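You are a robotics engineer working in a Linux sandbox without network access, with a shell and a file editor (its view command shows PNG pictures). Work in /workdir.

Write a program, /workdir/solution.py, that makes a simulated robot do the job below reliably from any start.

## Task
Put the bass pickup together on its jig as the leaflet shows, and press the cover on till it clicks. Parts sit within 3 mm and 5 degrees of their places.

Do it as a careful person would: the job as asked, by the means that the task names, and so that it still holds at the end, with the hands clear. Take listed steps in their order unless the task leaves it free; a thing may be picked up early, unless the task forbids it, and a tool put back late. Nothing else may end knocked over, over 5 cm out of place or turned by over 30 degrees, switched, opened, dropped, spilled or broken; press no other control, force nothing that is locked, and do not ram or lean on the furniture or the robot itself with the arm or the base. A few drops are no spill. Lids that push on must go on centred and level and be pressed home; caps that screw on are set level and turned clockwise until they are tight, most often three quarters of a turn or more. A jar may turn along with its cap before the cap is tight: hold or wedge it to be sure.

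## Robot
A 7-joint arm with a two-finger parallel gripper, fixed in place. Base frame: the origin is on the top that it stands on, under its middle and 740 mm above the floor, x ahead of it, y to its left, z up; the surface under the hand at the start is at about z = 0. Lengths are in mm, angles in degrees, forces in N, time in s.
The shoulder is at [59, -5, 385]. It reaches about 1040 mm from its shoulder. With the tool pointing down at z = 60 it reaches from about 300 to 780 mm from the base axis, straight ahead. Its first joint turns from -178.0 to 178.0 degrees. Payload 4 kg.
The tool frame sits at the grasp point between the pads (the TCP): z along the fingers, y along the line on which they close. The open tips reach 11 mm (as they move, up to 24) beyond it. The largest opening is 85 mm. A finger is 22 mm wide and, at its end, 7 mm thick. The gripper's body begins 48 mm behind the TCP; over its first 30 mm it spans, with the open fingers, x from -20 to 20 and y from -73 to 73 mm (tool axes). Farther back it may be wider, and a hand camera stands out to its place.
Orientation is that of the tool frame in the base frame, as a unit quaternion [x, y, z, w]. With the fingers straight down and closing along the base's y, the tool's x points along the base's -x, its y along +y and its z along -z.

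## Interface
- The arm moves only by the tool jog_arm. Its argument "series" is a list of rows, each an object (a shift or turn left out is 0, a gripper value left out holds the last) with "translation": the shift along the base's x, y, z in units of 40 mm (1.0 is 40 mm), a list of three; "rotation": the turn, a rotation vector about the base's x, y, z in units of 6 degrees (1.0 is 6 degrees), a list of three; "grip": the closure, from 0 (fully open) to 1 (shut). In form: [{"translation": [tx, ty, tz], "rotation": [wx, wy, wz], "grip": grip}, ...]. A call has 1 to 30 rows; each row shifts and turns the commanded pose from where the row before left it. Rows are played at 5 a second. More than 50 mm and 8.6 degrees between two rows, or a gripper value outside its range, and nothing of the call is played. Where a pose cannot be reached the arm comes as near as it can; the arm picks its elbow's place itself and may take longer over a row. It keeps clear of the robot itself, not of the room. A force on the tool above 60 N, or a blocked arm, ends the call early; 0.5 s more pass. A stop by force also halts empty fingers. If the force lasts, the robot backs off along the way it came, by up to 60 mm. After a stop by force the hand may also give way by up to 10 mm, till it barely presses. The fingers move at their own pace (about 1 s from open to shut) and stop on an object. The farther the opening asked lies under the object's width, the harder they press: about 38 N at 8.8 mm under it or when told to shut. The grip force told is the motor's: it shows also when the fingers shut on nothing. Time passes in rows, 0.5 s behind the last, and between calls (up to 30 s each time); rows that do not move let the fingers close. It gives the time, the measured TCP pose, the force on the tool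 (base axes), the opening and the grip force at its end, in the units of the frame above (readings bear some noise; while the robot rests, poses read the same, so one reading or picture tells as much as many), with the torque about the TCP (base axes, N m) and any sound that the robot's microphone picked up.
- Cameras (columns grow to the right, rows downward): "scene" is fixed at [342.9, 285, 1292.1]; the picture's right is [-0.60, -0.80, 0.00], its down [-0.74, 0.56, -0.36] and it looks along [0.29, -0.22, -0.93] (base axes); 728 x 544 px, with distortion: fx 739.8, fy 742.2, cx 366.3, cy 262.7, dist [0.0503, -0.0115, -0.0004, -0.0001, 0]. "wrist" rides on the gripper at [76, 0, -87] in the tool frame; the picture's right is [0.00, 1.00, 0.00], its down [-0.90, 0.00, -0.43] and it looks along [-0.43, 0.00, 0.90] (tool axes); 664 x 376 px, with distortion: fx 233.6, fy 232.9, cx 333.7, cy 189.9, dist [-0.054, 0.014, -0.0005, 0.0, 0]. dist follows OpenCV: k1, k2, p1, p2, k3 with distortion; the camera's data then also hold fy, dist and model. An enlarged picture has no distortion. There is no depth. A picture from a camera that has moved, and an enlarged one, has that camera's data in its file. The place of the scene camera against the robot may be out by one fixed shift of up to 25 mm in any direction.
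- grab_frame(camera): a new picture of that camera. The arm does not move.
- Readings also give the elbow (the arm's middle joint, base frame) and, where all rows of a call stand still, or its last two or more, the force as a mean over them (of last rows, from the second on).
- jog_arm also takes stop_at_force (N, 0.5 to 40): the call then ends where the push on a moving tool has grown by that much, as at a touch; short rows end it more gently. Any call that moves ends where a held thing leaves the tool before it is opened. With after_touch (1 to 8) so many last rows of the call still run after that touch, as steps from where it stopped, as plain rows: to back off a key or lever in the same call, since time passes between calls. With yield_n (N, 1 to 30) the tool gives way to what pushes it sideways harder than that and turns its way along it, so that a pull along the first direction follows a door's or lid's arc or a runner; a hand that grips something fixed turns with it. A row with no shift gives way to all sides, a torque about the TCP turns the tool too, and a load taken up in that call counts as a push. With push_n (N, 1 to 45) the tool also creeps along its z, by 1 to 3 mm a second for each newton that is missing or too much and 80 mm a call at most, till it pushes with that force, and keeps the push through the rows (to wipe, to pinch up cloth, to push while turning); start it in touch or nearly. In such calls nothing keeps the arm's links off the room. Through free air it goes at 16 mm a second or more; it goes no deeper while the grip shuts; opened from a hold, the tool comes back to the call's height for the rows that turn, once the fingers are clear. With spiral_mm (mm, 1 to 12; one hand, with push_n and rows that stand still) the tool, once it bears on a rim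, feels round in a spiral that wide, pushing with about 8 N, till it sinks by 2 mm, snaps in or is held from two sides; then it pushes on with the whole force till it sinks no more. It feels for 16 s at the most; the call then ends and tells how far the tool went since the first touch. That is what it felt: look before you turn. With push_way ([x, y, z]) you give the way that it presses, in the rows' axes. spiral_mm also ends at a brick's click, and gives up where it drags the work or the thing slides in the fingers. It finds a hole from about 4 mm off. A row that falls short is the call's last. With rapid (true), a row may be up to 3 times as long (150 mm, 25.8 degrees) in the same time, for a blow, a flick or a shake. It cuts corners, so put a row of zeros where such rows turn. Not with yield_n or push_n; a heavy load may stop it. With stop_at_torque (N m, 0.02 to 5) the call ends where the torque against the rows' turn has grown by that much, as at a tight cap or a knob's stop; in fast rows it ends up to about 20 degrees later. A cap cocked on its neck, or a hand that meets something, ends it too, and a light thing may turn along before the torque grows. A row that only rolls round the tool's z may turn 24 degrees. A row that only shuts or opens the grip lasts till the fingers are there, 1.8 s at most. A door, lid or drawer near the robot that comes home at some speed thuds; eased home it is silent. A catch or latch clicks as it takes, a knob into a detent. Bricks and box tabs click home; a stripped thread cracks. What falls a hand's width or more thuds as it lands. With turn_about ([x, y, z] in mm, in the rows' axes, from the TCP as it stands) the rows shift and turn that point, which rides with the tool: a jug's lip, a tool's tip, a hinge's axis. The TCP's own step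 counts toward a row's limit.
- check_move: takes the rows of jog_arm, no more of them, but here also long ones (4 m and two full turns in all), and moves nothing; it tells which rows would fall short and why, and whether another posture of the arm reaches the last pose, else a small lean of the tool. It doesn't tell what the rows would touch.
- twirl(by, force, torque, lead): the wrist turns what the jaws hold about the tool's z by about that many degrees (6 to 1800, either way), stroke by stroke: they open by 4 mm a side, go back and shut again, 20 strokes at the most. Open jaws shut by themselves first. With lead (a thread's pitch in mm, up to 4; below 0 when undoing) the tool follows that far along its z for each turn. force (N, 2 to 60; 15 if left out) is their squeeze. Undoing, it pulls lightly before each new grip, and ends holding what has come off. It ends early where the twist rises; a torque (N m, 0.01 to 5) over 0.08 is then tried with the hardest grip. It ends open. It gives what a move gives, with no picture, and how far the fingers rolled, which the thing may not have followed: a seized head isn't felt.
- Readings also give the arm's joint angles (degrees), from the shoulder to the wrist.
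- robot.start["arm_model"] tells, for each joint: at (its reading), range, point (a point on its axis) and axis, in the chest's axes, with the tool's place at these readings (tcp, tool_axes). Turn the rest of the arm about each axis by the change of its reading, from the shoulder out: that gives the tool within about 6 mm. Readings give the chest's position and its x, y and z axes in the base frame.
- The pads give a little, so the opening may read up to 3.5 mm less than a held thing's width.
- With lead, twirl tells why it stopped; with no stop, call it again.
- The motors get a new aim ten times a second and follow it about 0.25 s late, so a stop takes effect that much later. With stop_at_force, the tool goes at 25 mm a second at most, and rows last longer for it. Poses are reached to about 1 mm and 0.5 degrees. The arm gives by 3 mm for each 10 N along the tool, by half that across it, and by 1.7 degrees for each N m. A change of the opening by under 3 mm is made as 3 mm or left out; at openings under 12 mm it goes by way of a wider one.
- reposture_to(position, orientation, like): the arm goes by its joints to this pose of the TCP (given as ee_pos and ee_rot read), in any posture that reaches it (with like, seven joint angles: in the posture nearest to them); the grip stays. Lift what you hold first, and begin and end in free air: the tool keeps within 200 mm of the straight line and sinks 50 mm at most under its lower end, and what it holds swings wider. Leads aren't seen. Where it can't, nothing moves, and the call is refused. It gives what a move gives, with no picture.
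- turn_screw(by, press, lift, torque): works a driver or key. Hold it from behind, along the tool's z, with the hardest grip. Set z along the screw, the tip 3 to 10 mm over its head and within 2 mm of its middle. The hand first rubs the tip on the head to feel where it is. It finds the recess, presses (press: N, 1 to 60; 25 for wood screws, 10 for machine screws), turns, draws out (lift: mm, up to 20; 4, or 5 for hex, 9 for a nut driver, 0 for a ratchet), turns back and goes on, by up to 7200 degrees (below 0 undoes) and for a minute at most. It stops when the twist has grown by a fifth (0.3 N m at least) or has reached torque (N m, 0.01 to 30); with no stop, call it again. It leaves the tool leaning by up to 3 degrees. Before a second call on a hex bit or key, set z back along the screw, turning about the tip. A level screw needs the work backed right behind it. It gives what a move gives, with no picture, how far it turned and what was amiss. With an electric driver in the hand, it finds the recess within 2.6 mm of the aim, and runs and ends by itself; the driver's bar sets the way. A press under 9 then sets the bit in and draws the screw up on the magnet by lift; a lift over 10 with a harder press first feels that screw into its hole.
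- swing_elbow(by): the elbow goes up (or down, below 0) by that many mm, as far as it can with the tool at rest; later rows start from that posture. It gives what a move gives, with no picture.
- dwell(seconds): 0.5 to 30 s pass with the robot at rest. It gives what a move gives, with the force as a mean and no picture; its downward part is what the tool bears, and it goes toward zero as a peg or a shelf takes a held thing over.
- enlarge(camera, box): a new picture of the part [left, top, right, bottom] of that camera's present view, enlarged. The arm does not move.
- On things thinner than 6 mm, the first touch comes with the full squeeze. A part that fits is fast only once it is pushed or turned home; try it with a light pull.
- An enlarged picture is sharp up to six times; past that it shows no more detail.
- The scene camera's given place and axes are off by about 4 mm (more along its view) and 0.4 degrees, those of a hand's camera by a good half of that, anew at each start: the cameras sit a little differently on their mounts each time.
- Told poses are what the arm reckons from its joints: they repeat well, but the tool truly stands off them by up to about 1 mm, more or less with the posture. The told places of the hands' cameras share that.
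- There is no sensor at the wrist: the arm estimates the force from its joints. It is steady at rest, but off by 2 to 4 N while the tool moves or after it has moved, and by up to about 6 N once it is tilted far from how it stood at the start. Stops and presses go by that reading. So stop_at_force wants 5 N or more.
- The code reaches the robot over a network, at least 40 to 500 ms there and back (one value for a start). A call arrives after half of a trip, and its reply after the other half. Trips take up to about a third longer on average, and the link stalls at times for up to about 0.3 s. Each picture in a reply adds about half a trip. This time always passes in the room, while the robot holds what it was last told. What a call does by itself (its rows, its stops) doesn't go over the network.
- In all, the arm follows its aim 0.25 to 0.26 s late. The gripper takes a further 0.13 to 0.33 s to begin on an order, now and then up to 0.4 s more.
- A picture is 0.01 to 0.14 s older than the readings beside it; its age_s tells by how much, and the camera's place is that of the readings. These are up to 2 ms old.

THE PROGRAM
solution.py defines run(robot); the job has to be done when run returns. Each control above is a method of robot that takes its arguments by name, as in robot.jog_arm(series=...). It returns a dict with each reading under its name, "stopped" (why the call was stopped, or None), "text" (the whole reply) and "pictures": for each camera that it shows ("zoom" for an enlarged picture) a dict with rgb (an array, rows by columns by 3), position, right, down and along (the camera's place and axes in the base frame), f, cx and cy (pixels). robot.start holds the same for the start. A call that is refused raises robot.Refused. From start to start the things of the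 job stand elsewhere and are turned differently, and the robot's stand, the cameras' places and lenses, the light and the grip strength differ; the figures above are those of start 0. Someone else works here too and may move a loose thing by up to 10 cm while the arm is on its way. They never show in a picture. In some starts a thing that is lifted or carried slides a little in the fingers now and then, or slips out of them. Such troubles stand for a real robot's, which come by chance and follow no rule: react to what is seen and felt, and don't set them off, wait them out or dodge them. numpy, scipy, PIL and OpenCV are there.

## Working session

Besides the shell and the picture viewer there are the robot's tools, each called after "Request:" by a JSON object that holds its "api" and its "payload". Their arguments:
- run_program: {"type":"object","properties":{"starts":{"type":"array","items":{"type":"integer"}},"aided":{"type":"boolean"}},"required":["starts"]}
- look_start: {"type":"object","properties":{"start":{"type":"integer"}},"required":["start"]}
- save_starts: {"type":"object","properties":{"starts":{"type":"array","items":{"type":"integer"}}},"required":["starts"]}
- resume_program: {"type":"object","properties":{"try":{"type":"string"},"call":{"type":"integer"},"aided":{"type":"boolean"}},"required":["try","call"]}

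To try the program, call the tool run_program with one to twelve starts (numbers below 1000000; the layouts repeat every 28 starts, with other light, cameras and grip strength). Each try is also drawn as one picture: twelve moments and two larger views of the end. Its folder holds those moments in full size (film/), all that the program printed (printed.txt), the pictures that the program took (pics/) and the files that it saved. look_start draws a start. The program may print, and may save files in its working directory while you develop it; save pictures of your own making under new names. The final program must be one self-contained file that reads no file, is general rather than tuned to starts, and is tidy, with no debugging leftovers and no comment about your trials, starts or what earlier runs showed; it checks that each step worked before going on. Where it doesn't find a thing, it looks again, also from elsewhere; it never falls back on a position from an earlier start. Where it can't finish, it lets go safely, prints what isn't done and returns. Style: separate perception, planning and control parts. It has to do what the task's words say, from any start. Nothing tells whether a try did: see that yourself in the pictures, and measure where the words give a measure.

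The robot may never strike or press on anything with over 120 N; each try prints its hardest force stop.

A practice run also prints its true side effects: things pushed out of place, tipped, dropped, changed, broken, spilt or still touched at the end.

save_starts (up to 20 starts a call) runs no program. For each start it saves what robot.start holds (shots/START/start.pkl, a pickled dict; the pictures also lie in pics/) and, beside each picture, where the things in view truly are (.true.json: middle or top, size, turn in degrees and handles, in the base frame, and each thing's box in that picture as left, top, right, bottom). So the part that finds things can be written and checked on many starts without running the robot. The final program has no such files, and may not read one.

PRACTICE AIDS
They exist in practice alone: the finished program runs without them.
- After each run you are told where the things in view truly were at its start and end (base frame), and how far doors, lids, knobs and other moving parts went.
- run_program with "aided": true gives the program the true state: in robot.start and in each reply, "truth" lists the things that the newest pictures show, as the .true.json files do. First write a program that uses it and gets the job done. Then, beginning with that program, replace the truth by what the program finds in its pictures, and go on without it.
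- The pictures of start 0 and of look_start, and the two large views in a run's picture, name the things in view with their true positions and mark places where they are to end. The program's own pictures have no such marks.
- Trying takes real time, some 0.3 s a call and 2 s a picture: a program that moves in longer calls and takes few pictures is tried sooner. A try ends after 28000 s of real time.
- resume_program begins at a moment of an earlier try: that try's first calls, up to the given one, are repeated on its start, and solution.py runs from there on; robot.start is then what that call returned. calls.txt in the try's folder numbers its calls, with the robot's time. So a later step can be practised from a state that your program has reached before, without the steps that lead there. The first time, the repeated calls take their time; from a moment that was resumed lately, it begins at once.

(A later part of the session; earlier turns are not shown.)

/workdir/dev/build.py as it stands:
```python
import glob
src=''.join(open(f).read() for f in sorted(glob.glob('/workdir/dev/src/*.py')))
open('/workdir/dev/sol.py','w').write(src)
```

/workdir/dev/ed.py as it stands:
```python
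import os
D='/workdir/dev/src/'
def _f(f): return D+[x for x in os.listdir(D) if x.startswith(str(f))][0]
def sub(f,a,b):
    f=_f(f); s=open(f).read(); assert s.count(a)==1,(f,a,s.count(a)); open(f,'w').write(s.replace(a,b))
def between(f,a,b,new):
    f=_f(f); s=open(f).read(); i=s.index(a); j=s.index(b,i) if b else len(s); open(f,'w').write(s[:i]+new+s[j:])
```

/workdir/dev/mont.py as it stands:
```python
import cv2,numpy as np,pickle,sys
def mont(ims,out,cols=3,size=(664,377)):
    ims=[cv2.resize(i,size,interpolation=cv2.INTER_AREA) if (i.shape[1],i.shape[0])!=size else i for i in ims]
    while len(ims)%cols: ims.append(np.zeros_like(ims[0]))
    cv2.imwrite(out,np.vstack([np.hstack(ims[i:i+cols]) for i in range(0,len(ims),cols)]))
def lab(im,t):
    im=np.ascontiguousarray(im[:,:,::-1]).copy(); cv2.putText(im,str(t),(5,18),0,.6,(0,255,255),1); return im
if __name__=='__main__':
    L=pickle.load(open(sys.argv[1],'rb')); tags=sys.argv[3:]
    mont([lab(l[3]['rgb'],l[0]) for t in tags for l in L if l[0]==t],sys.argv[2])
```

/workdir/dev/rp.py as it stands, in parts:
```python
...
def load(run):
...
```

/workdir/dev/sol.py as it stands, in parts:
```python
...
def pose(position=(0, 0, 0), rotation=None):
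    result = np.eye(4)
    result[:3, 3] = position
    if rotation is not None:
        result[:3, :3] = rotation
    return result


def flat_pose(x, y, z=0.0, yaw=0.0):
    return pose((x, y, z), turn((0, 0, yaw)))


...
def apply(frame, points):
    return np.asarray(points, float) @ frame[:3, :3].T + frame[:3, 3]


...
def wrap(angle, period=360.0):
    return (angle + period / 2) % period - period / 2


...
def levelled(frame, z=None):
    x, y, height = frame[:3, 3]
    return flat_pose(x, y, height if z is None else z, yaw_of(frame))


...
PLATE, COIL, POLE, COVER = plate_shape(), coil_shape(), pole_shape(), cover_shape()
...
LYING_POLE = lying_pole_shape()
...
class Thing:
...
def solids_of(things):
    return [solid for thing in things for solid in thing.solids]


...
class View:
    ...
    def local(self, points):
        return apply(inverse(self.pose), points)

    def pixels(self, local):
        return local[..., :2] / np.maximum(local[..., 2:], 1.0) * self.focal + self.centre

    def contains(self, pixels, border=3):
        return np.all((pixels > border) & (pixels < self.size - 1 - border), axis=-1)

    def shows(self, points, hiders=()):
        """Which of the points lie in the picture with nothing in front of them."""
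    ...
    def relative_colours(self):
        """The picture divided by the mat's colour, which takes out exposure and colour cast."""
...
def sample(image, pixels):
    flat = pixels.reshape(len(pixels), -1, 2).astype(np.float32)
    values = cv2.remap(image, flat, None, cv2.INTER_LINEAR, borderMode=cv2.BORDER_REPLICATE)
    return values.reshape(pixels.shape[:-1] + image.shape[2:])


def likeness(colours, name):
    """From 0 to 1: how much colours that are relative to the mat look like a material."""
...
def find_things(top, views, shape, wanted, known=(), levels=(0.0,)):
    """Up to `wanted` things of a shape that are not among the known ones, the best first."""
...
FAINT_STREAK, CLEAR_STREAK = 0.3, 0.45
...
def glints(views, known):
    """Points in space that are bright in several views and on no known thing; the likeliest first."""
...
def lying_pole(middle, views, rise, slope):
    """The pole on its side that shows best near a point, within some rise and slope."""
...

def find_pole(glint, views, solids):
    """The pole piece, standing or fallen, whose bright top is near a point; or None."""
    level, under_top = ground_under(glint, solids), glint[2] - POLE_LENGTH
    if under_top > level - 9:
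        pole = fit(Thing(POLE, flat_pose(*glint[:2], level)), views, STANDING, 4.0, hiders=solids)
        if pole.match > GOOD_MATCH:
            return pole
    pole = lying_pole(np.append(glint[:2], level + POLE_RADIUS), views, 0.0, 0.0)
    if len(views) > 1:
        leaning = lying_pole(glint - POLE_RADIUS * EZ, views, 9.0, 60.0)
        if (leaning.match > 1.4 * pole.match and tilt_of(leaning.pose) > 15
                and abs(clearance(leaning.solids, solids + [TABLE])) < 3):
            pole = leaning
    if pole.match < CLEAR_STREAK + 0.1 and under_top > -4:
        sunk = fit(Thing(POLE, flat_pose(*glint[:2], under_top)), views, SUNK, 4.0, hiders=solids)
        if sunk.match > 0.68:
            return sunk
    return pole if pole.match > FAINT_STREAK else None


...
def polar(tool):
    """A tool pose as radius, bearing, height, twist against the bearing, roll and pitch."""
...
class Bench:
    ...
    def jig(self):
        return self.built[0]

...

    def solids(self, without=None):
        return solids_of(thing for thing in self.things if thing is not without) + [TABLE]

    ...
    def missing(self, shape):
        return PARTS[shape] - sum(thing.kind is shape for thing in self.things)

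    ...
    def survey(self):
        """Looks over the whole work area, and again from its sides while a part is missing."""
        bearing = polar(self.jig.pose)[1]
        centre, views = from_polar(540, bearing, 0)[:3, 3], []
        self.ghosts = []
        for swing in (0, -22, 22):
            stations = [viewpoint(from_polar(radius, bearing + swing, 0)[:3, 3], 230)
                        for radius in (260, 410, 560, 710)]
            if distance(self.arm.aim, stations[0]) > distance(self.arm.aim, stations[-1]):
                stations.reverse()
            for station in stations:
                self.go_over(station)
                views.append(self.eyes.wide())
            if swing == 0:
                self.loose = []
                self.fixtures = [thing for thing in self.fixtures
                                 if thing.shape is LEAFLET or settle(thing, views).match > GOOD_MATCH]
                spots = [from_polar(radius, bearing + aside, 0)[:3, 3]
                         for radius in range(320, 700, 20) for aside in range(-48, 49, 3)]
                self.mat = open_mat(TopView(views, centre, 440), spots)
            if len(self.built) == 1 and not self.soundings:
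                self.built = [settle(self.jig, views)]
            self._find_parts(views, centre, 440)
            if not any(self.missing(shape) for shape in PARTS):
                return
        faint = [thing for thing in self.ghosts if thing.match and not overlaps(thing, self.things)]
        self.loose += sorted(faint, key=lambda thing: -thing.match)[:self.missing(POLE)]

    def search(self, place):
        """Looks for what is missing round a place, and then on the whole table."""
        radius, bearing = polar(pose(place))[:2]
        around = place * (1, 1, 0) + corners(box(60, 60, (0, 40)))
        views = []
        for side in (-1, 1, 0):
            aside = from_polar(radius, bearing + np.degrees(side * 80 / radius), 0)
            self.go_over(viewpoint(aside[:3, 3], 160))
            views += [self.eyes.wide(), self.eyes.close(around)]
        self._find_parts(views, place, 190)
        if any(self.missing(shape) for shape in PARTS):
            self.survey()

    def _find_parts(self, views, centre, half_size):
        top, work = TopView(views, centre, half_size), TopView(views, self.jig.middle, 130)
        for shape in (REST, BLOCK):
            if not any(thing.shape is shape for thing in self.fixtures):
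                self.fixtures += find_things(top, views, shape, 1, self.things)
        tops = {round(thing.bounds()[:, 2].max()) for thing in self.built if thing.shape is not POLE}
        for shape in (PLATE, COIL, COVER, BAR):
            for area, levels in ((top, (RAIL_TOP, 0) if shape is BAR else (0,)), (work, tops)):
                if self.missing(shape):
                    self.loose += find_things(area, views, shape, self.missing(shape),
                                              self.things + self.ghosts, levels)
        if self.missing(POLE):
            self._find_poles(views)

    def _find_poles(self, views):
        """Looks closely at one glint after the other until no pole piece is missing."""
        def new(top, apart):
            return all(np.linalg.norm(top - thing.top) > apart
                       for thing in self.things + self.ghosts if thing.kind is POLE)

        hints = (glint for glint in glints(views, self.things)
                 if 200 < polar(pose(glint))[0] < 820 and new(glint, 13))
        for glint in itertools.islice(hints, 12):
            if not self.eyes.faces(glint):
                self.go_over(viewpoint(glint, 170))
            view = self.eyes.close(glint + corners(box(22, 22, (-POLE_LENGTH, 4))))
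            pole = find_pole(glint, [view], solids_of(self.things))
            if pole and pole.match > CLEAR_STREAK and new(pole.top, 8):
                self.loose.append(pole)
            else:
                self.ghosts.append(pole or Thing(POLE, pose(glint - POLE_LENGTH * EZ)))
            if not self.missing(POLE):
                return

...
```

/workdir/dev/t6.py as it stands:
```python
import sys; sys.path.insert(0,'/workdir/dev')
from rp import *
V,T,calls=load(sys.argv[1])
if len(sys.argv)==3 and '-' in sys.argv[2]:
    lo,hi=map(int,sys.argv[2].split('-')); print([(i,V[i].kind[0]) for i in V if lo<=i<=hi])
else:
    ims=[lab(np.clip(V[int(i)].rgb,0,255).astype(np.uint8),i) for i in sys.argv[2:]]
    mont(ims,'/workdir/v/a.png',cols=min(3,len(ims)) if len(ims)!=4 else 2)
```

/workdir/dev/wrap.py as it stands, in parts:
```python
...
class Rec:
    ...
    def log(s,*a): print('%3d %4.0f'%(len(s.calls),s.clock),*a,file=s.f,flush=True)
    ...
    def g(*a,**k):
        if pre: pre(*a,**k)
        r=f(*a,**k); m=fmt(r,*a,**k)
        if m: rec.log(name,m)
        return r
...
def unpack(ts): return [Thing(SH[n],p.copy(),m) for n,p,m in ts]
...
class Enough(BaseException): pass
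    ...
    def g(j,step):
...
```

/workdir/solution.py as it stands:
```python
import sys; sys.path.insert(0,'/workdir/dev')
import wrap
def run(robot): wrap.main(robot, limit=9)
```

View /workdir/runs/032_start6/film.png

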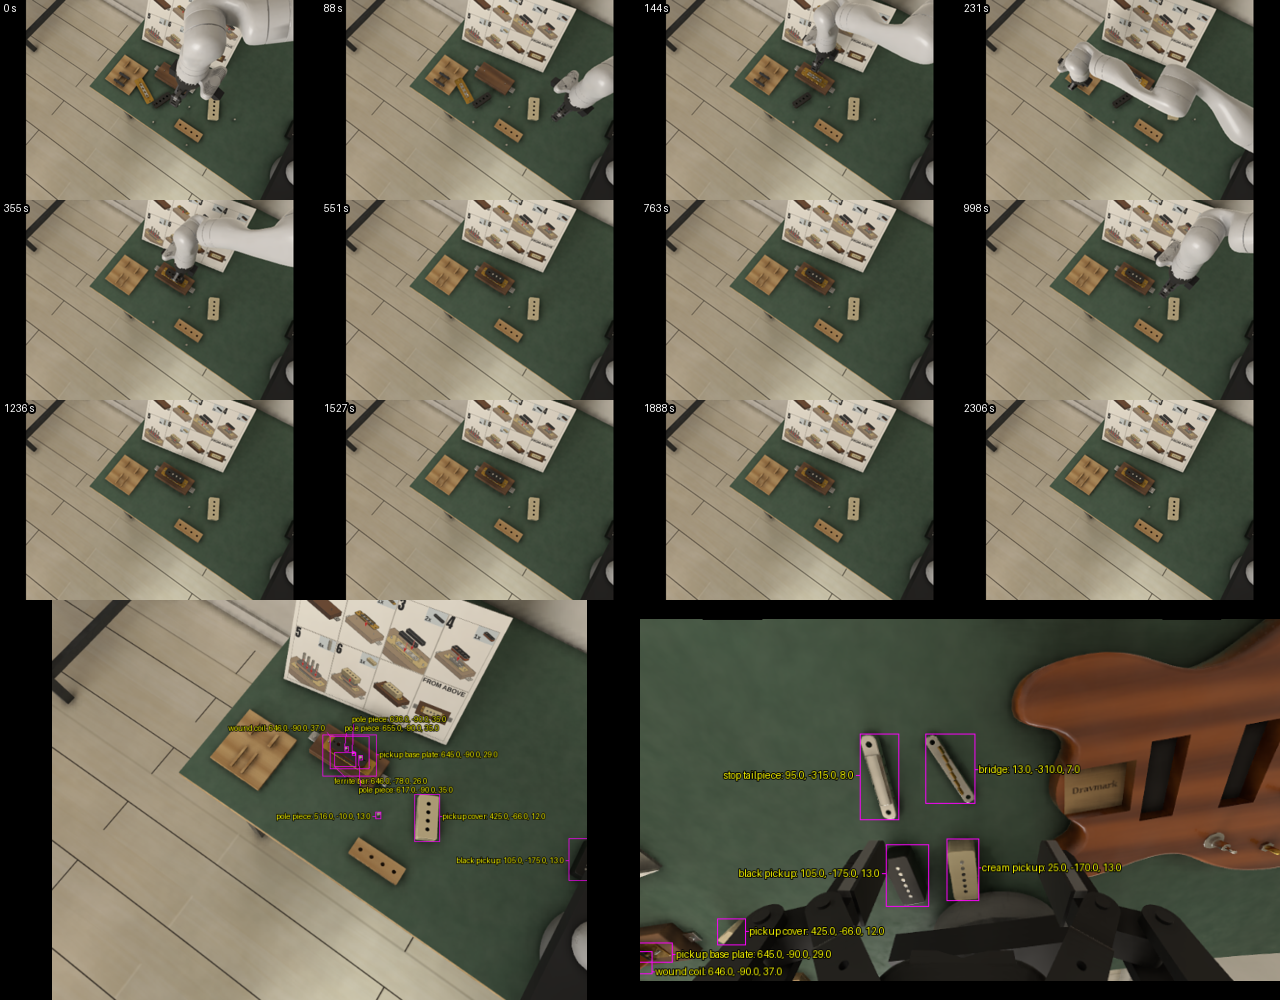

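```bash
cd /workdir; ls shots; python3 - <<'EOF'
import json,glob,numpy as np,os
for s in sorted(os.listdir('shots'),key=int):
    T={}
    for f in glob.glob(f'shots/{s}/pics/*.true.json'):
        d=json.load(open(f)); 
        d=d if isinstance(d,list) else d.get('things',d)
        for t in d: T[(t['name'],tuple(t.get('centre',t.get('top',(0,0,0)))))]=t
    print(s,'; '.join('%s(%d,%d,%d)'%(n.split()[-1][:5],*c) for (n,c) in sorted(T)))
EOF
```

```text
0
1
10
11
12
13
2
3
4
5
6
7
8
9
0 bar(808,67,18); bar(808,107,18); leafl(670,-332,133); plate(704,116,12); cover(385,-136,12); piece(439,-30,13); piece(541,-165,13); piece(615,53,13); piece(680,-141,13); coil(569,40,7)
1 block(315,25,7); bar(649,-19,18); bar(670,-53,18); rest(678,-66,8); plate(688,-176,18); cover(243,-189,12); piece(314,-49,13); piece(364,-188,13); piece(415,-13,13); piece(501,-53,13); coil(447,59,7)
2 block(482,58,7); bar(831,66,18); bar(835,26,18); leafl(684,-345,133); plate(688,2,9); cover(383,-119,12); piece(393,28,13); piece(421,-208,13); piece(509,-192,13); piece(556,66,13); coil(584,-36,7)
3 bar(723,44,18); bar(735,82,18); leafl(559,-335,133); plate(606,88,13); cover(388,-156,12); piece(327,51,13); piece(449,4,13); piece(563,-28,13); piece(592,-156,13); coil(559,70,7)
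4 block(311,346,7); bar(555,643,18); bar(584,615,18); plate(411,466,9); cover(460,197,12); piece(227,290,13); piece(319,179,13); piece(323,118,13); piece(505,531,13); coil(354,255,7)
5 block(240,-205,7); bar(491,-486,18); bar(519,-457,18); leafl(163,-607,133); rest(480,-496,8); plate(400,-419,9); cover(25,-280,12); piece(124,-239,13); piece(168,-214,13); piece(295,-399,13); piece(461,-347,13); coil(326,-330,7)
6 block(465,75,7); bar(840,31,18); bar(840,71,18); leafl(699,-302,133); rest(839,16,8); plate(727,35,13); cover(425,-66,12); piece(328,-73,13); piece(440,133,13); piece(516,-10,13); piece(608,132,13); coil(635,27,7)
7 block(311,-276,7); bar(556,-567,18); bar(582,-536,18); leafl(128,-615,133); plate(490,-440,9); cover(96,-229,12); piece(135,-394,13); piece(166,-452,13); piece(251,-176,13); piece(411,-545,13); coil(393,-386,7)
8 bar(817,-43,18); bar(825,-82,18); leafl(536,-368,133); plate(587,41,9); cover(446,-179,12); piece(315,-80,13); piece(379,1,13); piece(673,-20,13); piece(694,32,13); tailp(95,-365,8); coil(531,-59,7)
9 block(465,25,7); bar(848,-27,18); bar(851,13,18); plate(692,-46,9); cover(287,-128,12); piece(321,-23,13); piece(360,64,13); piece(559,18,13); piece(654,41,13); coil(531,-45,7)
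10 block(311,346,7); bar(596,604,18); bar(625,577,18); plate(433,513,9); cover(380,144,12); piece(352,253,13); piece(371,418,13); piece(380,321,13); piece(478,214,13); coil(460,394,7)
11 block(465,25,7); bar(832,-47,18); bar(856,-14,18); plate(747,-8,9); cover(436,-159,12); piece(403,-63,13); piece(431,-246,13); piece(635,-38,13); piece(643,23,13); coil(310,2,7)
12 bar(791,44,18); bar(794,4,18); leafl(648,-384,133); plate(629,-27,9); cover(468,-209,12); piece(451,-103,13); piece(514,-83,13); piece(547,-19,13); piece(547,50,13); coil(386,-122,7)
13 bar(710,-142,18); bar(741,-116,18); leafl(366,-250,133); rest(699,-152,8); plate(644,-196,21); cover(653,37,12); piece(368,311,13); piece(455,121,13); piece(563,22,13); piece(582,-39,13); coil(595,110,7)
```

```bash
cd /workdir; python3 dev/t6.py 032_start6 11 13 15 17 19 22 24 27; cat dev/t8.py
```

```text
"""False glints on the drop data; glints in first surveys."""
import sys; sys.path.insert(0,'/workdir/dev')
from rp import *
top=lambda t: np.array(t['centre'])+EZ*(13 if t['tilt']<20 else 3.5)
if 'f' in sys.argv[1]:
  for run in ('027','028','029'):
    V,T,calls=load(run); S=pickle.load(open(glob.glob(f'/workdir/runs/{run}*')[0]+'/states.pkl','rb'))
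    for k,s in list((k,s) for k,s in S.items() if s['tag'][0]=='drop')[::3]:
        _,place,n0,n1=s['tag']; known=unpack(s['built'])+unpack(s['fixtures'])+unpack(s['loose'])
        views=[V[i] for i in V if n0<i<=n1]; tr=[t for v in views for t in v.truth or [] if t['name']=='pole piece']
        o=[]
        for g in glints(views,known)[:14]:
            v=[v for v in views[::-1] if v.kind=='enlarge' and v.contains(v.pixels(v.local(g[None])),25)[0]][:1]
            p=find_pole(g,v,solids_of(known)) if v else None
            o.append('%s%s%s'%('T' if min(np.linalg.norm(g-top(t)) for t in tr)<13 else '',apply(inverse(known[0].pose),g).round().astype(int),'?' if not v else '-' if not p else '%s%.2f'%(p.shape.name[0],p.match)))
        print(run,k,' '.join(o).replace('  ',' ').replace('[ ','['))
if 's' in sys.argv[1]:
  for d in sorted(glob.glob('/workdir/runs/*/states.pkl')):
    run=d.split('/')[-2]; S=pickle.load(open(d,'rb')); ks=[k for k in S if S[k]['tag'][0]=='find' and k<40]; ki=[k for k in S if S[k]['tag']=='install' and 15<k<70]
    if not ks or not ki: continue
    V,T,calls=load(run); s=S[ki[0]]; k=ks[0]; known=[t for t in unpack(s['built'])+unpack(s['fixtures'])+unpack(s['loose']) if t.kind is not POLE]
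    views=[V[i] for i in V if i<=k and V[i].kind=='grab_frame'][-4:]
    tr=list({tuple(t['centre']):t for i in V if i<=ki[0] for t in calls[i-1][2].get('truth',[]) if t['name']=='pole piece'}.values())
    t0=time.time(); G=glints(views,known)
    print(run,len(G),'%.1fs'%(time.time()-t0),sorted((int(np.argmin([np.linalg.norm(g-top(q)) for g in G])),int(min(np.linalg.norm(g-top(q)) for g in G))) for q in tr))
```

View /workdir/v/a.png

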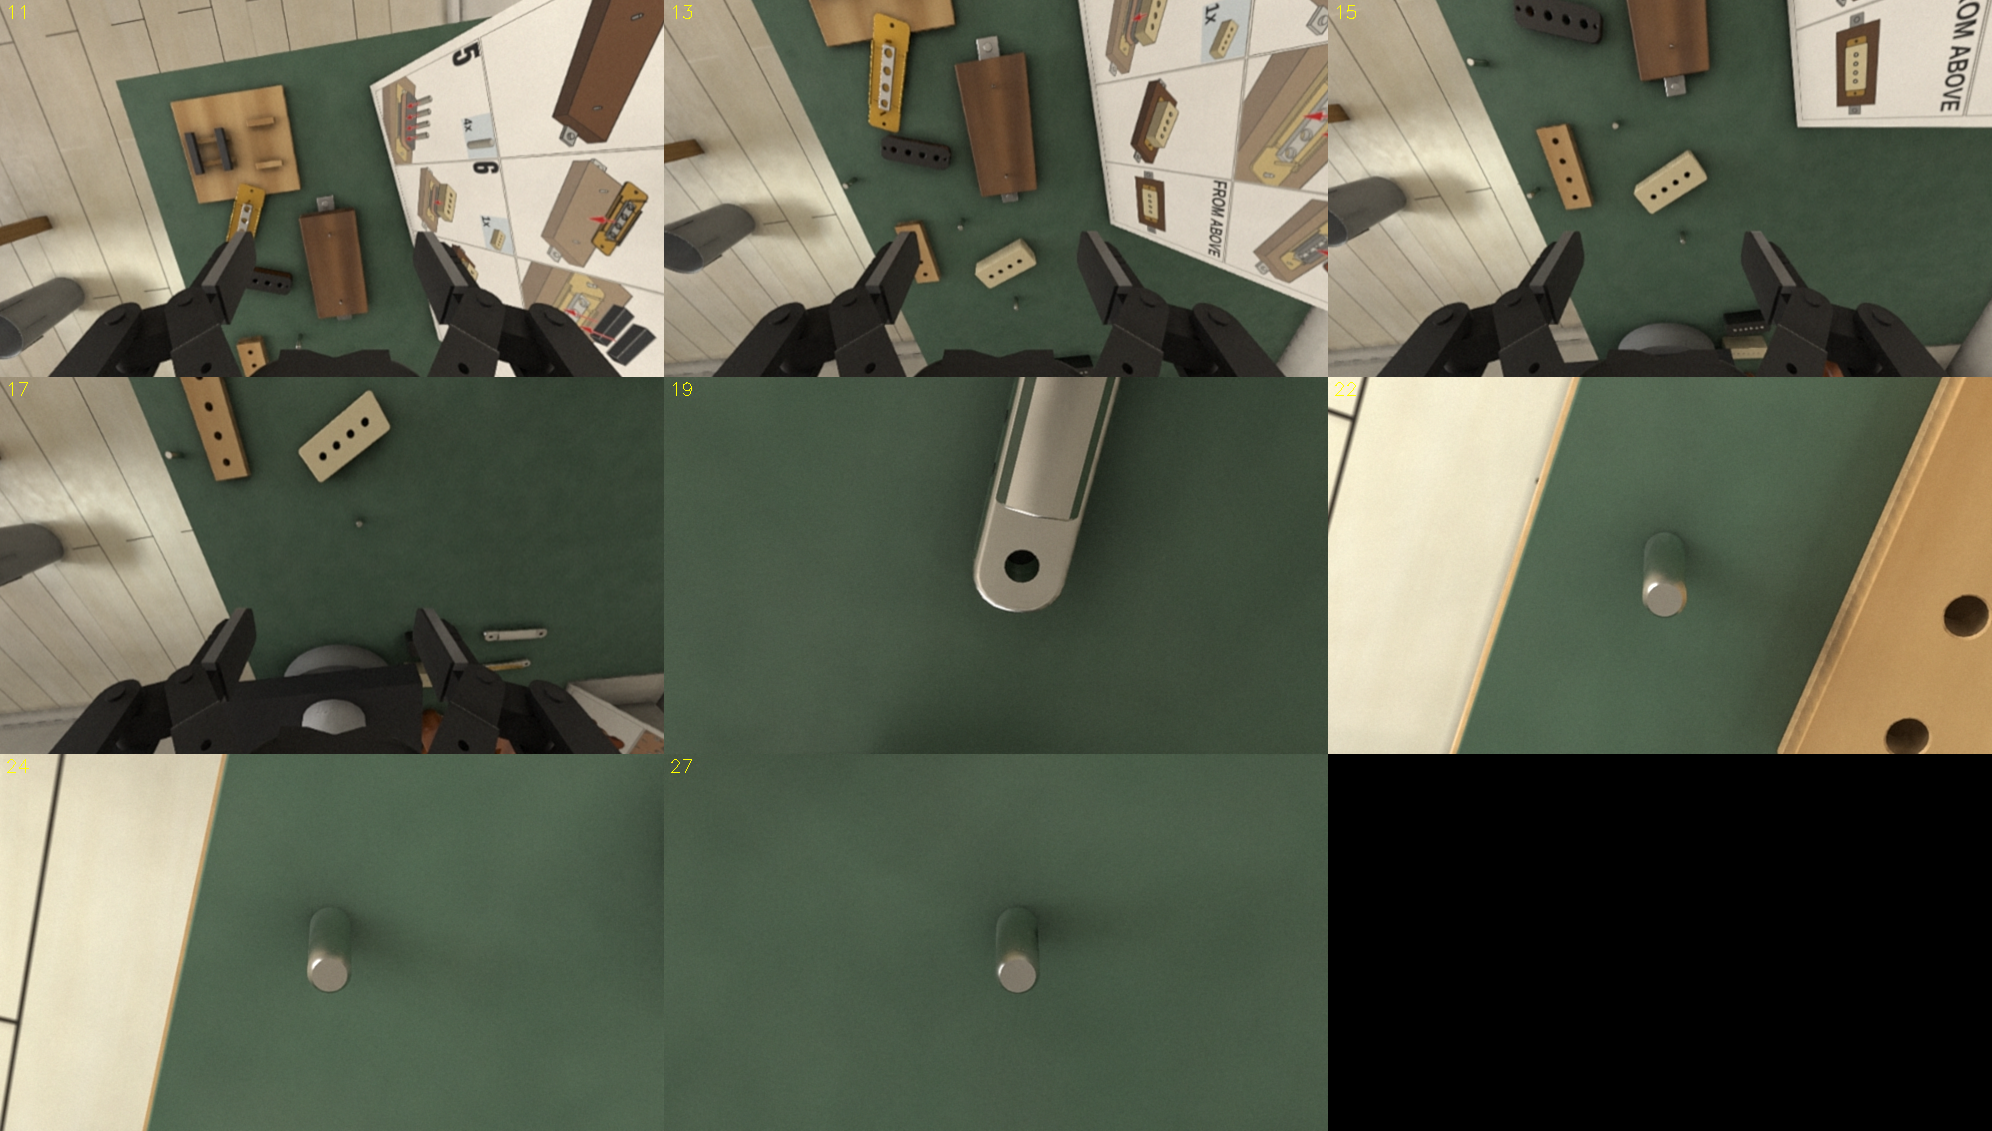

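```bash
cd /workdir; grep -h " survey " runs/0*/log.txt | awk '{print $6}' | sort | uniq -c | head -0; for f in runs/0*/log.txt; do grep -m1 -o "jig([^)]*)" $f | sed "s|^|$f |"; done | sort -t_ -k2 -u; python3 - <<'EOF'
import sys; sys.path.insert(0,'/workdir/dev')
from rp import *
top=lambda t: np.array(t['centre'])+EZ*(13 if t['tilt']<20 else 3.5)
for run in ('032_start6','032_start0','032_start1'):
    V,T,calls=load(run); S=pickle.load(open(f'/workdir/runs/{run}/states.pkl','rb'))
    ks=[k for k in S if S[k]['tag'][0]=='find' and k<40]; ki=[k for k in S if S[k]['tag']=='install' and 15<k<70]
    s=S[ki[0]]; k=ks[0]; known=[t for t in unpack(s['built'])+unpack(s['fixtures'])+unpack(s['loose']) if t.kind is not POLE]
    views=[V[i] for i in V if i<=k and V[i].kind=='grab_frame'][-4:]
    tr=list({tuple(t['centre']):t for i in V if i<=ki[0] for t in calls[i-1][2].get('truth',[]) if t['name']=='pole piece'}.values())
    G=glints(views,known)
    print(run,[('T' if min(np.linalg.norm(g-top(q)) for q in tr)<10 else '')+str(g.round().astype(int)) for g in G[:16]])
EOF
```

```text
runs/010_start0/log.txt jig(644,-88,0 t0 m0.97)
runs/032_start1/log.txt jig(495,-138,0 t0 m0.87)
runs/010_start1/log.txt jig(495,-138,0 t0 m0.89)
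runs/025_start1/log.txt jig(516,-139,0 t0 m0.55)
runs/025_start13/log.txt jig(499,-59,0 t0 m0.95)
runs/015_start2/log.txt jig(644,-139,0 t0 m0.97)
runs/030_start5/log.txt jig(251,-449,0 t0 m0.82)
runs/025_start5/log.txt jig(252,-450,0 t0 m0.82)
runs/018_start5/log.txt jig(253,-450,0 t0 m0.75)
runs/008_start5/log.txt jig(253,-450,0 t0 m0.83)
runs/010_start6/log.txt jig(646,-89,0 t0 m0.96)
runs/018_start6/log.txt jig(646,-89,0 t0 m0.97)
032_start6 ['[ 102 -268    6]', 'T[441 134  24]', 'T[609 132  26]', '[55 94  6]', '[ 86 159   6]', 'T[329 -70  22]', 'T[516  -7  20]', '[ 893 -190    6]', '[ 57 -92   6]', '[652  29  20]', '[646  10  20]', '[  54 -130    6]', '[532  34  68]', '[664  45   6]', '[ 954 -287    6]', '[427  53  28]']
032_start0 ['T[ 679 -138   24]', '[  99 -268    6]', 'T[ 540 -163   24]', 'T[614  54  24]', '[53 94  6]', '[ 97 159   6]', 'T[438 -29  24]', '[350 147  22]', '[526  42  48]', '[ 54 -91   6]', '[798  67  24]', '[430  53  26]', '[524  57  24]', '[621  62   6]', '[730 111   6]', '[576  23  20]']
032_start1 ['T[314 -47  24]', 'T[415 -12  26]', 'T[501 -53  28]', '[ 718 -305   24]', 'T[ 364 -186   24]', '[374   5  22]', '[ 739 -474    6]', '[ 809 -382    6]', '[ 57 -92   6]', '[ 833 -383    6]', '[ 850 -383    6]', '[ 884 -383    6]', '[ 664 -160   32]', '[ 726 -286   18]', '[193  83  44]', '[ 673 -111   20]']
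```

```bash
cd /workdir; cat > /tmp/e.py <<'EOF'
import sys; sys.path.insert(0,'/workdir/dev')
from ed import sub, between
sub(35,'''def find_pole(glint, views, solids):
''','''def bare_mat_round(pole, view, solids):
    """The least share of mat on any side of a fallen pole; a streak on a larger thing has little."""
    colours, frame, shares = view.relative_colours(), levelled(pole.pose, 0.0), [1.0]
    ends = np.array(list(itertools.product((21, 23, 25), (-3, 0, 3), (0,))))
    sides = np.array(list(itertools.product((-10, -5, 0, 5, 10), (10, 13), (0,))))
    for patch in (ends, -ends, sides, -sides):
        points = apply(frame, patch)
        points = points[view.shows(points, solids + pole.solids)]
        if len(points) > 3:
            shares.append(likeness(sample(colours, view.pixels(view.local(points))), "mat").mean())
    return float(min(shares))


def find_pole(glint, views, solids):
''')
sub(35,'''    return pole if pole.match > FAINT_STREAK else None
''','''    if pole.match > FAINT_STREAK and (level > 0 or bare_mat_round(pole, views[-1], solids) > 0.4):
        return pole
    return None
''')
sub(70,'''    def solids(self, without=None):
''','''    def in_area(self, point):
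        """Whether a point lies in the part of the table that is laid out for the job."""
        radius, bearing = polar(pose(point))[:2]
        return 180 < radius < 860 and abs(wrap(bearing - polar(self.jig.pose)[1])) < 60

    def solids(self, without=None):
''')
sub(70,'''                    self.loose += find_things(area, views, shape, self.missing(shape),
                                              self.things + self.ghosts, levels)
''','''                    found = find_things(area, views, shape, self.missing(shape),
                                        self.things + self.ghosts, levels)
                    self.loose += [part for part in found if self.in_area(part.middle)]
''')
sub(70,'''        hints = (glint for glint in glints(views, self.things)
                 if 200 < polar(pose(glint))[0] < 820 and new(glint, 13))
''','''        hints = (glint for glint in glints(views, self.things) if self.in_area(glint) and new(glint, 13))
''')
EOF
python3 /tmp/e.py; python3 dev/build.py; cat > dev/t12.py <<'EOF'
"""bare_mat_round on true and false lying poles."""
import sys; sys.path.insert(0,'/workdir/dev')
from rp import *
import re
for run in ('032_start6','032_start0','031_start2','030_start5'):
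    V,T,calls=load(run); S=pickle.load(open(f'/workdir/runs/{run}/states.pkl','rb')); out=[]
    for l in open(f'/workdir/runs/{run}/log.txt'):
        m=re.match(r'\s*(\d+)\s+\d+ look_again (GONE )?fallen pole piece \[([^\]]*)\] y(-?\d+)',l)
        if not m: continue
        k=int(m[1]); p=np.array(m[3].split(),float); s=S[max(j for j in S if j<=k)]
        known=[t for t in unpack(s['built'])+unpack(s['fixtures'])+unpack(s['loose']) if t.shape is not LYING_POLE]
        if p[2]>10: continue
        out.append('%d:%.2f'%(k,bare_mat_round(Thing(LYING_POLE,flat_pose(*p,float(m[4]))),V[k],solids_of(known))))
    print(run,' '.join(out))
for run in ('027','028','029'):
    V,T,calls=load(run); S=pickle.load(open(glob.glob(f'/workdir/runs/{run}*')[0]+'/states.pkl','rb')); out=[]
    for k,s in S.items():
        if s['tag'][0]!='drop': continue
        _,place,n0,n1=s['tag']; known=unpack(s['built'])+unpack(s['fixtures'])+unpack(s['loose'])
        views=[V[i] for i in V if n0<i<=n1]; tr={tuple(t['centre']):t for v in views for t in v.truth or [] if t['name']=='pole piece' and t['tilt']>60 and t['centre'][2]<8}
        for c in tr:
            c=np.array(c); vs=[v for v in views[::-1] if v.kind=='enlarge' and v.contains(v.pixels(v.local(c[None])),25)[0]]
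            if vs:
                p=lying_pole(c,vs[:1],0,0); out.append('%d:%.2f/%.2f'%(k,p.match,bare_mat_round(p,vs[0],solids_of(known))))
    print(run,' '.join(out))
EOF
python3 dev/t12.py
```

```text
032_start6 304:0.00 321:0.94 338:0.54 345:0.00 352:0.02 369:0.23 401:0.00 418:0.00 425:0.33 442:0.10 459:0.90 477:0.00 512:0.00 529:0.00 536:0.98 543:0.32 550:0.13 567:0.53 600:0.00 617:0.94 634:0.00 660:0.05 677:0.01 720:0.00 751:0.08 756:0.15 763:0.01 780:0.00 787:0.33 804:0.11 837:0.00 854:0.81 871:0.00 888:0.31 895:0.61 902:0.36 924:0.00 941:0.22 948:0.00 955:0.60 989:0.00 1008:0.46 1027:0.32 1076:0.11 1085:0.35 1095:0.10 1128:0.00 1147:0.69 1166:0.27 1185:0.10 1204:0.50 1223:0.38 1257:0.10 1266:0.39 1276:0.01 1295:0.00 1314:0.72 1333:0.00
032_start0 304:0.00 321:0.94 338:0.31 355:0.37
031_start2 242:1.00 249:0.67 256:1.00 263:0.66 352:1.00 394:1.00 433:1.00 472:1.00 511:1.00 550:1.00 589:1.00 633:1.00 674:1.00 714:1.00 753:1.00 792:1.00
030_start5 156:0.84 193:0.98 230:1.00 247:0.98 283:0.99 319:1.00 386:1.00 422:0.99 458:0.99 494:0.99 530:0.97 569:0.99 605:0.98
027 80:0.69/0.91 118:0.66/0.96 156:0.73/0.76
028 40:0.91/1.00 78:0.83/0.87 78:0.93/0.99 114:0.87/0.89 114:0.82/0.92 114:0.88/0.61 152:0.86/0.96 152:0.22/0.98 152:0.90/0.49
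029 40:0.88/1.00 78:0.86/1.00 116:0.69/0.78 116:0.77/0.97 116:0.84/0.99 157:0.72/0.60 157:0.74/0.98
```

```bash
cd /workdir; cat > /tmp/e.py <<'EOF'
import sys; sys.path.insert(0,'/workdir/dev')
from ed import sub, between
sub(70,'self._find_parts(views, centre, 440)','self._find_parts(views, centre, 440, False)')
sub(70,'self._find_parts(views, place, 190)','self._find_parts(views, place, 190, True)')
sub(70,'def _find_parts(self, views, centre, half_size):','def _find_parts(self, views, centre, half_size, after_fall):')
sub(70,'            self._find_poles(views)\n','            self._find_poles(views, after_fall)\n')
sub(70,'''    def _find_poles(self, views):
        """Looks closely at one glint after the other until no pole piece is missing."""
''','''    def _find_poles(self, views, after_fall):
        """Looks closely at one glint after the other until no pole piece is missing.

        Other steel may pass for a fallen one, so that counts at once only where one is expected.
        """
''')
sub(70,'''            if pole and pole.match > CLEAR_STREAK and new(pole.top, 8):
''','''            if pole and new(pole.top, 8) and (pole.shape is POLE or after_fall and pole.match > CLEAR_STREAK):
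''')
EOF
python3 /tmp/e.py; python3 dev/build.py; cp dev/sol.py solution.py; python3 -c "import ast;ast.parse(open('solution.py').read())"; wc solution.py
```

```text
 2016 10935 93086 solution.py
```

Request:
{"api": "run_program", "payload": {"starts": [6,8]}}

```text
start 6: the program ran to its end; ended at 599 s after 371 calls; force stops 0; side effects: none; picture: runs/033_start6/film.png
truly, at the start (base frame, mm): pickup base plate middle [727.0, 35.0, 13.0], turned -27.0 degrees; ferrite bar middle [840.0, 31.0, 18.0], turned 179.0 degrees; ferrite bar middle [840.0, 71.0, 18.0], turned 179.0 degrees; pole piece middle [440.0, 133.0, 13.0], turned 135.0 degrees; pole piece middle [328.0, -73.0, 13.0], turned 177.0 degrees; pole piece middle [516.0, -10.0, 13.0], turned -22.0 degrees; pole piece middle [608.0, 132.0, 13.0], turned 100.0 degrees; wound coil middle [635.0, 27.0, 7.0], turned -110.0 degrees; pickup cover middle [425.0, -66.0, 12.0], turned -63.0 degrees; drilled block middle [465.0, 75.0, 7.0], turned 180.0 degrees; parts rest middle [839.0, 16.0, 8.0], turned 179.0 degrees; leaflet middle [699.0, -302.0, 133.0], turned -170.0 degrees
truly, at the end (base frame, mm): pickup base plate middle [646.0, -90.0, 29.0], turned 0.0 degrees; pole piece middle [674.0, -90.0, 35.0], turned 124.0 degrees; pole piece middle [617.0, -90.0, 35.0], turned -168.0 degrees; pole piece middle [636.0, -90.0, 35.0], turned -22.0 degrees; pole piece middle [655.0, -90.0, 35.0], turned 78.0 degrees; wound coil middle [646.0, -90.0, 37.0], turned -180.0 degrees; pickup cover middle [646.0, -90.0, 34.0], turned 0.0 degrees; leaflet middle [699.0, -302.0, 133.0], turned -170.0 degrees; parts rest middle [839.0, 16.0, 8.0], turned 179.0 degrees; drilled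 block middle [465.0, 75.0, 7.0], turned 180.0 degrees

start 8: the program ran to its end; ended at 213 s after 70 calls; force stops 0; side effects: pk leaflet is still touched; picture: runs/033_start8/film.png
truly, at the start (base frame, mm): pickup base plate middle [587.0, 41.0, 9.0], turned -135.0 degrees; ferrite bar middle [825.0, -82.0, 18.0], turned -168.0 degrees; ferrite bar middle [817.0, -43.0, 18.0], turned -168.0 degrees; pole piece middle [379.0, 1.0, 13.0], turned 58.0 degrees; pole piece middle [315.0, -80.0, 13.0], turned 74.0 degrees; pole piece middle [673.0, -20.0, 13.0], turned 90.0 degrees; pole piece middle [694.0, 32.0, 13.0], turned 58.0 degrees; wound coil middle [531.0, -59.0, 7.0], turned 4.0 degrees; pickup cover middle [446.0, -179.0, 12.0], turned -42.0 degrees; leaflet middle [536.0, -368.0, 133.0], turned -177.0 degrees; stop tailpiece middle [95.0, -365.0, 8.0], turned 176.0 degrees
truly, at the end (base frame, mm): pickup base plate middle [587.0, 41.0, 9.0], turned -135.0 degrees; ferrite bar middle [825.0, -82.0, 18.0], turned -168.0 degrees; ferrite bar middle [817.0, -43.0, 18.0], turned -168.0 degrees; pole piece middle [379.0, 1.0, 13.0], turned 58.0 degrees; pole piece middle [315.0, -80.0, 13.0], turned 74.0 degrees; pole piece middle [673.0, -20.0, 13.0], turned 90.0 degrees; pole piece middle [694.0, 32.0, 13.0], turned 58.0 degrees; wound coil middle [531.0, -59.0, 7.0], turned 4.0 degrees; pickup cover middle [446.0, -179.0, 12.0], turned -42.0 degrees; leaflet middle [422.0, -618.0, 141.0], turned -180.0 degrees; stop tailpiece middle [95.0, -365.0, 8.0], turned 176.0 degrees
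Stopped: the arm was stopped on its way (stopped in row 22: the arm was blocked (hand on something outside); the commanded pose is now the measured one). Not done: base plate on the jig, ferrite bar 1, ferrite bar 2, coil on its posts, pole piece 1, pole piece 2, pole piece 3, pole piece 4, cover pressed on.
```

View /workdir/runs/033_start8/film.png

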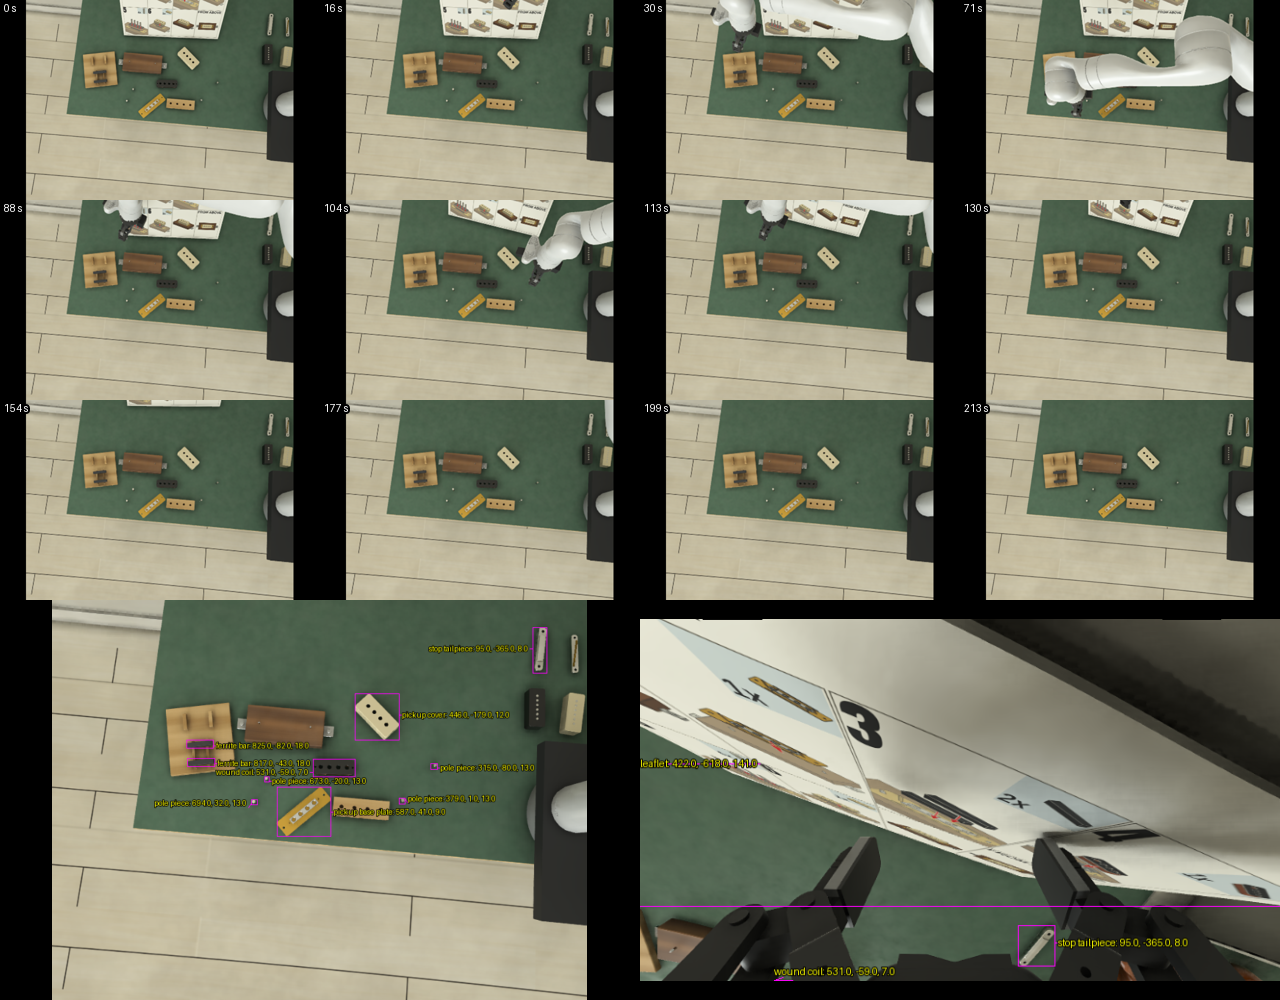

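```bash
cd /workdir; ls runs/033_start8 runs/033_start8/pics | head -90 | tr '\n' ' '; cut -c1-150 runs/033_start8/calls.txt
```

```text
runs/033_start8: calls.txt film film.png pics printed.txt solution.py  runs/033_start8/pics: 000_scene.json 000_scene.png 000_wrist.json 000_wrist.png 001_wrist.json 001_wrist.png 006_zoom.json 006_zoom.png 009_wrist.json 009_wrist.png 012_wrist.json 012_wrist.png 015_wrist.json 015_wrist.png 017_wrist.json 017_wrist.png 020_wrist.json 020_wrist.png 022_wrist.json 022_wrist.png 026_zoom.json 026_zoom.png 027_zoom.json 027_zoom.png 030_zoom.json 030_zoom.png 034_zoom.json 034_zoom.png 035_zoom.json 035_zoom.png 038_zoom.json 038_zoom.png 039_zoom.json 039_zoom.png 040_zoom.json 040_zoom.png 044_zoom.json 044_zoom.png 048_zoom.json 048_zoom.png 049_zoom.json 049_zoom.png 052_zoom.json 052_zoom.png 054_wrist.json 054_wrist.png 057_wrist.json 057_wrist.png 059_wrist.json 059_wrist.png 062_wrist.json 062_wrist.png 066_zoom.json 066_zoom.png 070_zoom.json 070_zoom.png 074_zoom.json 074_zoom.png 077_zoom.json 077_zoom.png 079_zoom.json 079_zoom.png 082_zoom.json 082_zoom.png 084_zoom.json 084_zoom.png 1 0.2 s grab_frame
2 1.8 s jog_arm
3 9.1 s reposture_to
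4 13.6 s jog_arm
5 14.0 s enlarge
6 16.2 s jog_arm
7 16.5 s grab_frame
8 22.6 s jog_arm
9 23.0 s grab_frame
10 29.9 s jog_arm
11 30.2 s grab_frame
12 34.5 s jog_arm
13 34.9 s grab_frame
14 39.1 s jog_arm
15 39.4 s grab_frame
16 43.6 s jog_arm
17 44.0 s grab_frame
18 70.8 s jog_arm
19 72.5 s jog_arm
20 72.8 s enlarge
21 73.5 s enlarge
22 80.2 s jog_arm
23 80.6 s enlarge
24 87.7 s jog_arm
25 89.7 s jog_arm
26 90.0 s enlarge
27 90.6 s enlarge
28 94.9 s jog_arm
29 95.2 s enlarge
30 95.9 s enlarge
31 96.5 s enlarge
32 103.7 s jog_arm
33 105.6 s jog_arm
34 105.9 s enlarge
35 113.0 s jog_arm
36 115.5 s jog_arm
37 115.8 s enlarge
38 116.4 s enlarge
39 121.5 s jog_arm
40 121.8 s enlarge
41 125.5 s jog_arm
42 125.9 s grab_frame
43 130.1 s jog_arm
44 130.4 s grab_frame
45 134.7 s jog_arm
46 135.0 s grab_frame
47 139.3 s jog_arm
48 139.6 s grab_frame
49 153.9 s jog_arm
50 157.2 s jog_arm
51 157.6 s enlarge
52 164.8 s jog_arm
53 169.3 s jog_arm
54 169.6 s enlarge
55 176.8 s jog_arm
56 180.6 s jog_arm
57 180.9 s enlarge
58 186.2 s jog_arm
59 186.5 s enlarge
60 191.6 s jog_arm
61 191.9 s enlarge
62 198.7 s jog_arm
63 199.0 s enlarge
64 201.3 s jog_arm
65 201.6 s enlarge
66 207.6 s jog_arm
67 209.4 s jog_arm
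68 210.5 s jog_arm
69 211.5 s jog_arm
70 212.7 s jog_arm
```

```bash
cd /workdir; cat runs/033_start8/pics/009_wrist.json; echo; cat > dev/rpics.py <<'EOF'
"""Views from the pictures that a plain run saved."""
import sys,json; sys.path.insert(0,'/workdir/dev')
from rp import *
def picture(f):
    j=json.load(open(f[:-4]+'.json')); j['rgb']=cv2.imread(f)[...,::-1].copy(); return j
def views(run,mount=None):
    d=glob.glob(f'/workdir/runs/{run}*')[0]; return {int(os.path.basename(f)[:3]):f for f in sorted(glob.glob(d+'/pics/*.png')) if 'scene' not in f}
EOF
python3 - <<'EOF'
import sys; sys.path.insert(0,'/workdir/dev')
from rpics import *
F=views('033_start8')
mont([lab(picture(F[i])['rgb'],str(i)) for i in (1,9,12,15,17,20)],'/workdir/v/a.png',cols=3)
EOF
```

```text
{"position": [518.0, -283.6, 488.8], "right": [-0.5246, -0.8514, 0.003], "down": [-0.8193, 0.5059, 0.2699], "along": [-0.2313, 0.1391, -0.9629], "f": 233.6, "cx": 333.7, "cy": 189.9, "fy": 232.9, "dist": [-0.054, 0.014, -0.0005, 0.0, 0], "model": "radial", "age_s": 0.033}
```

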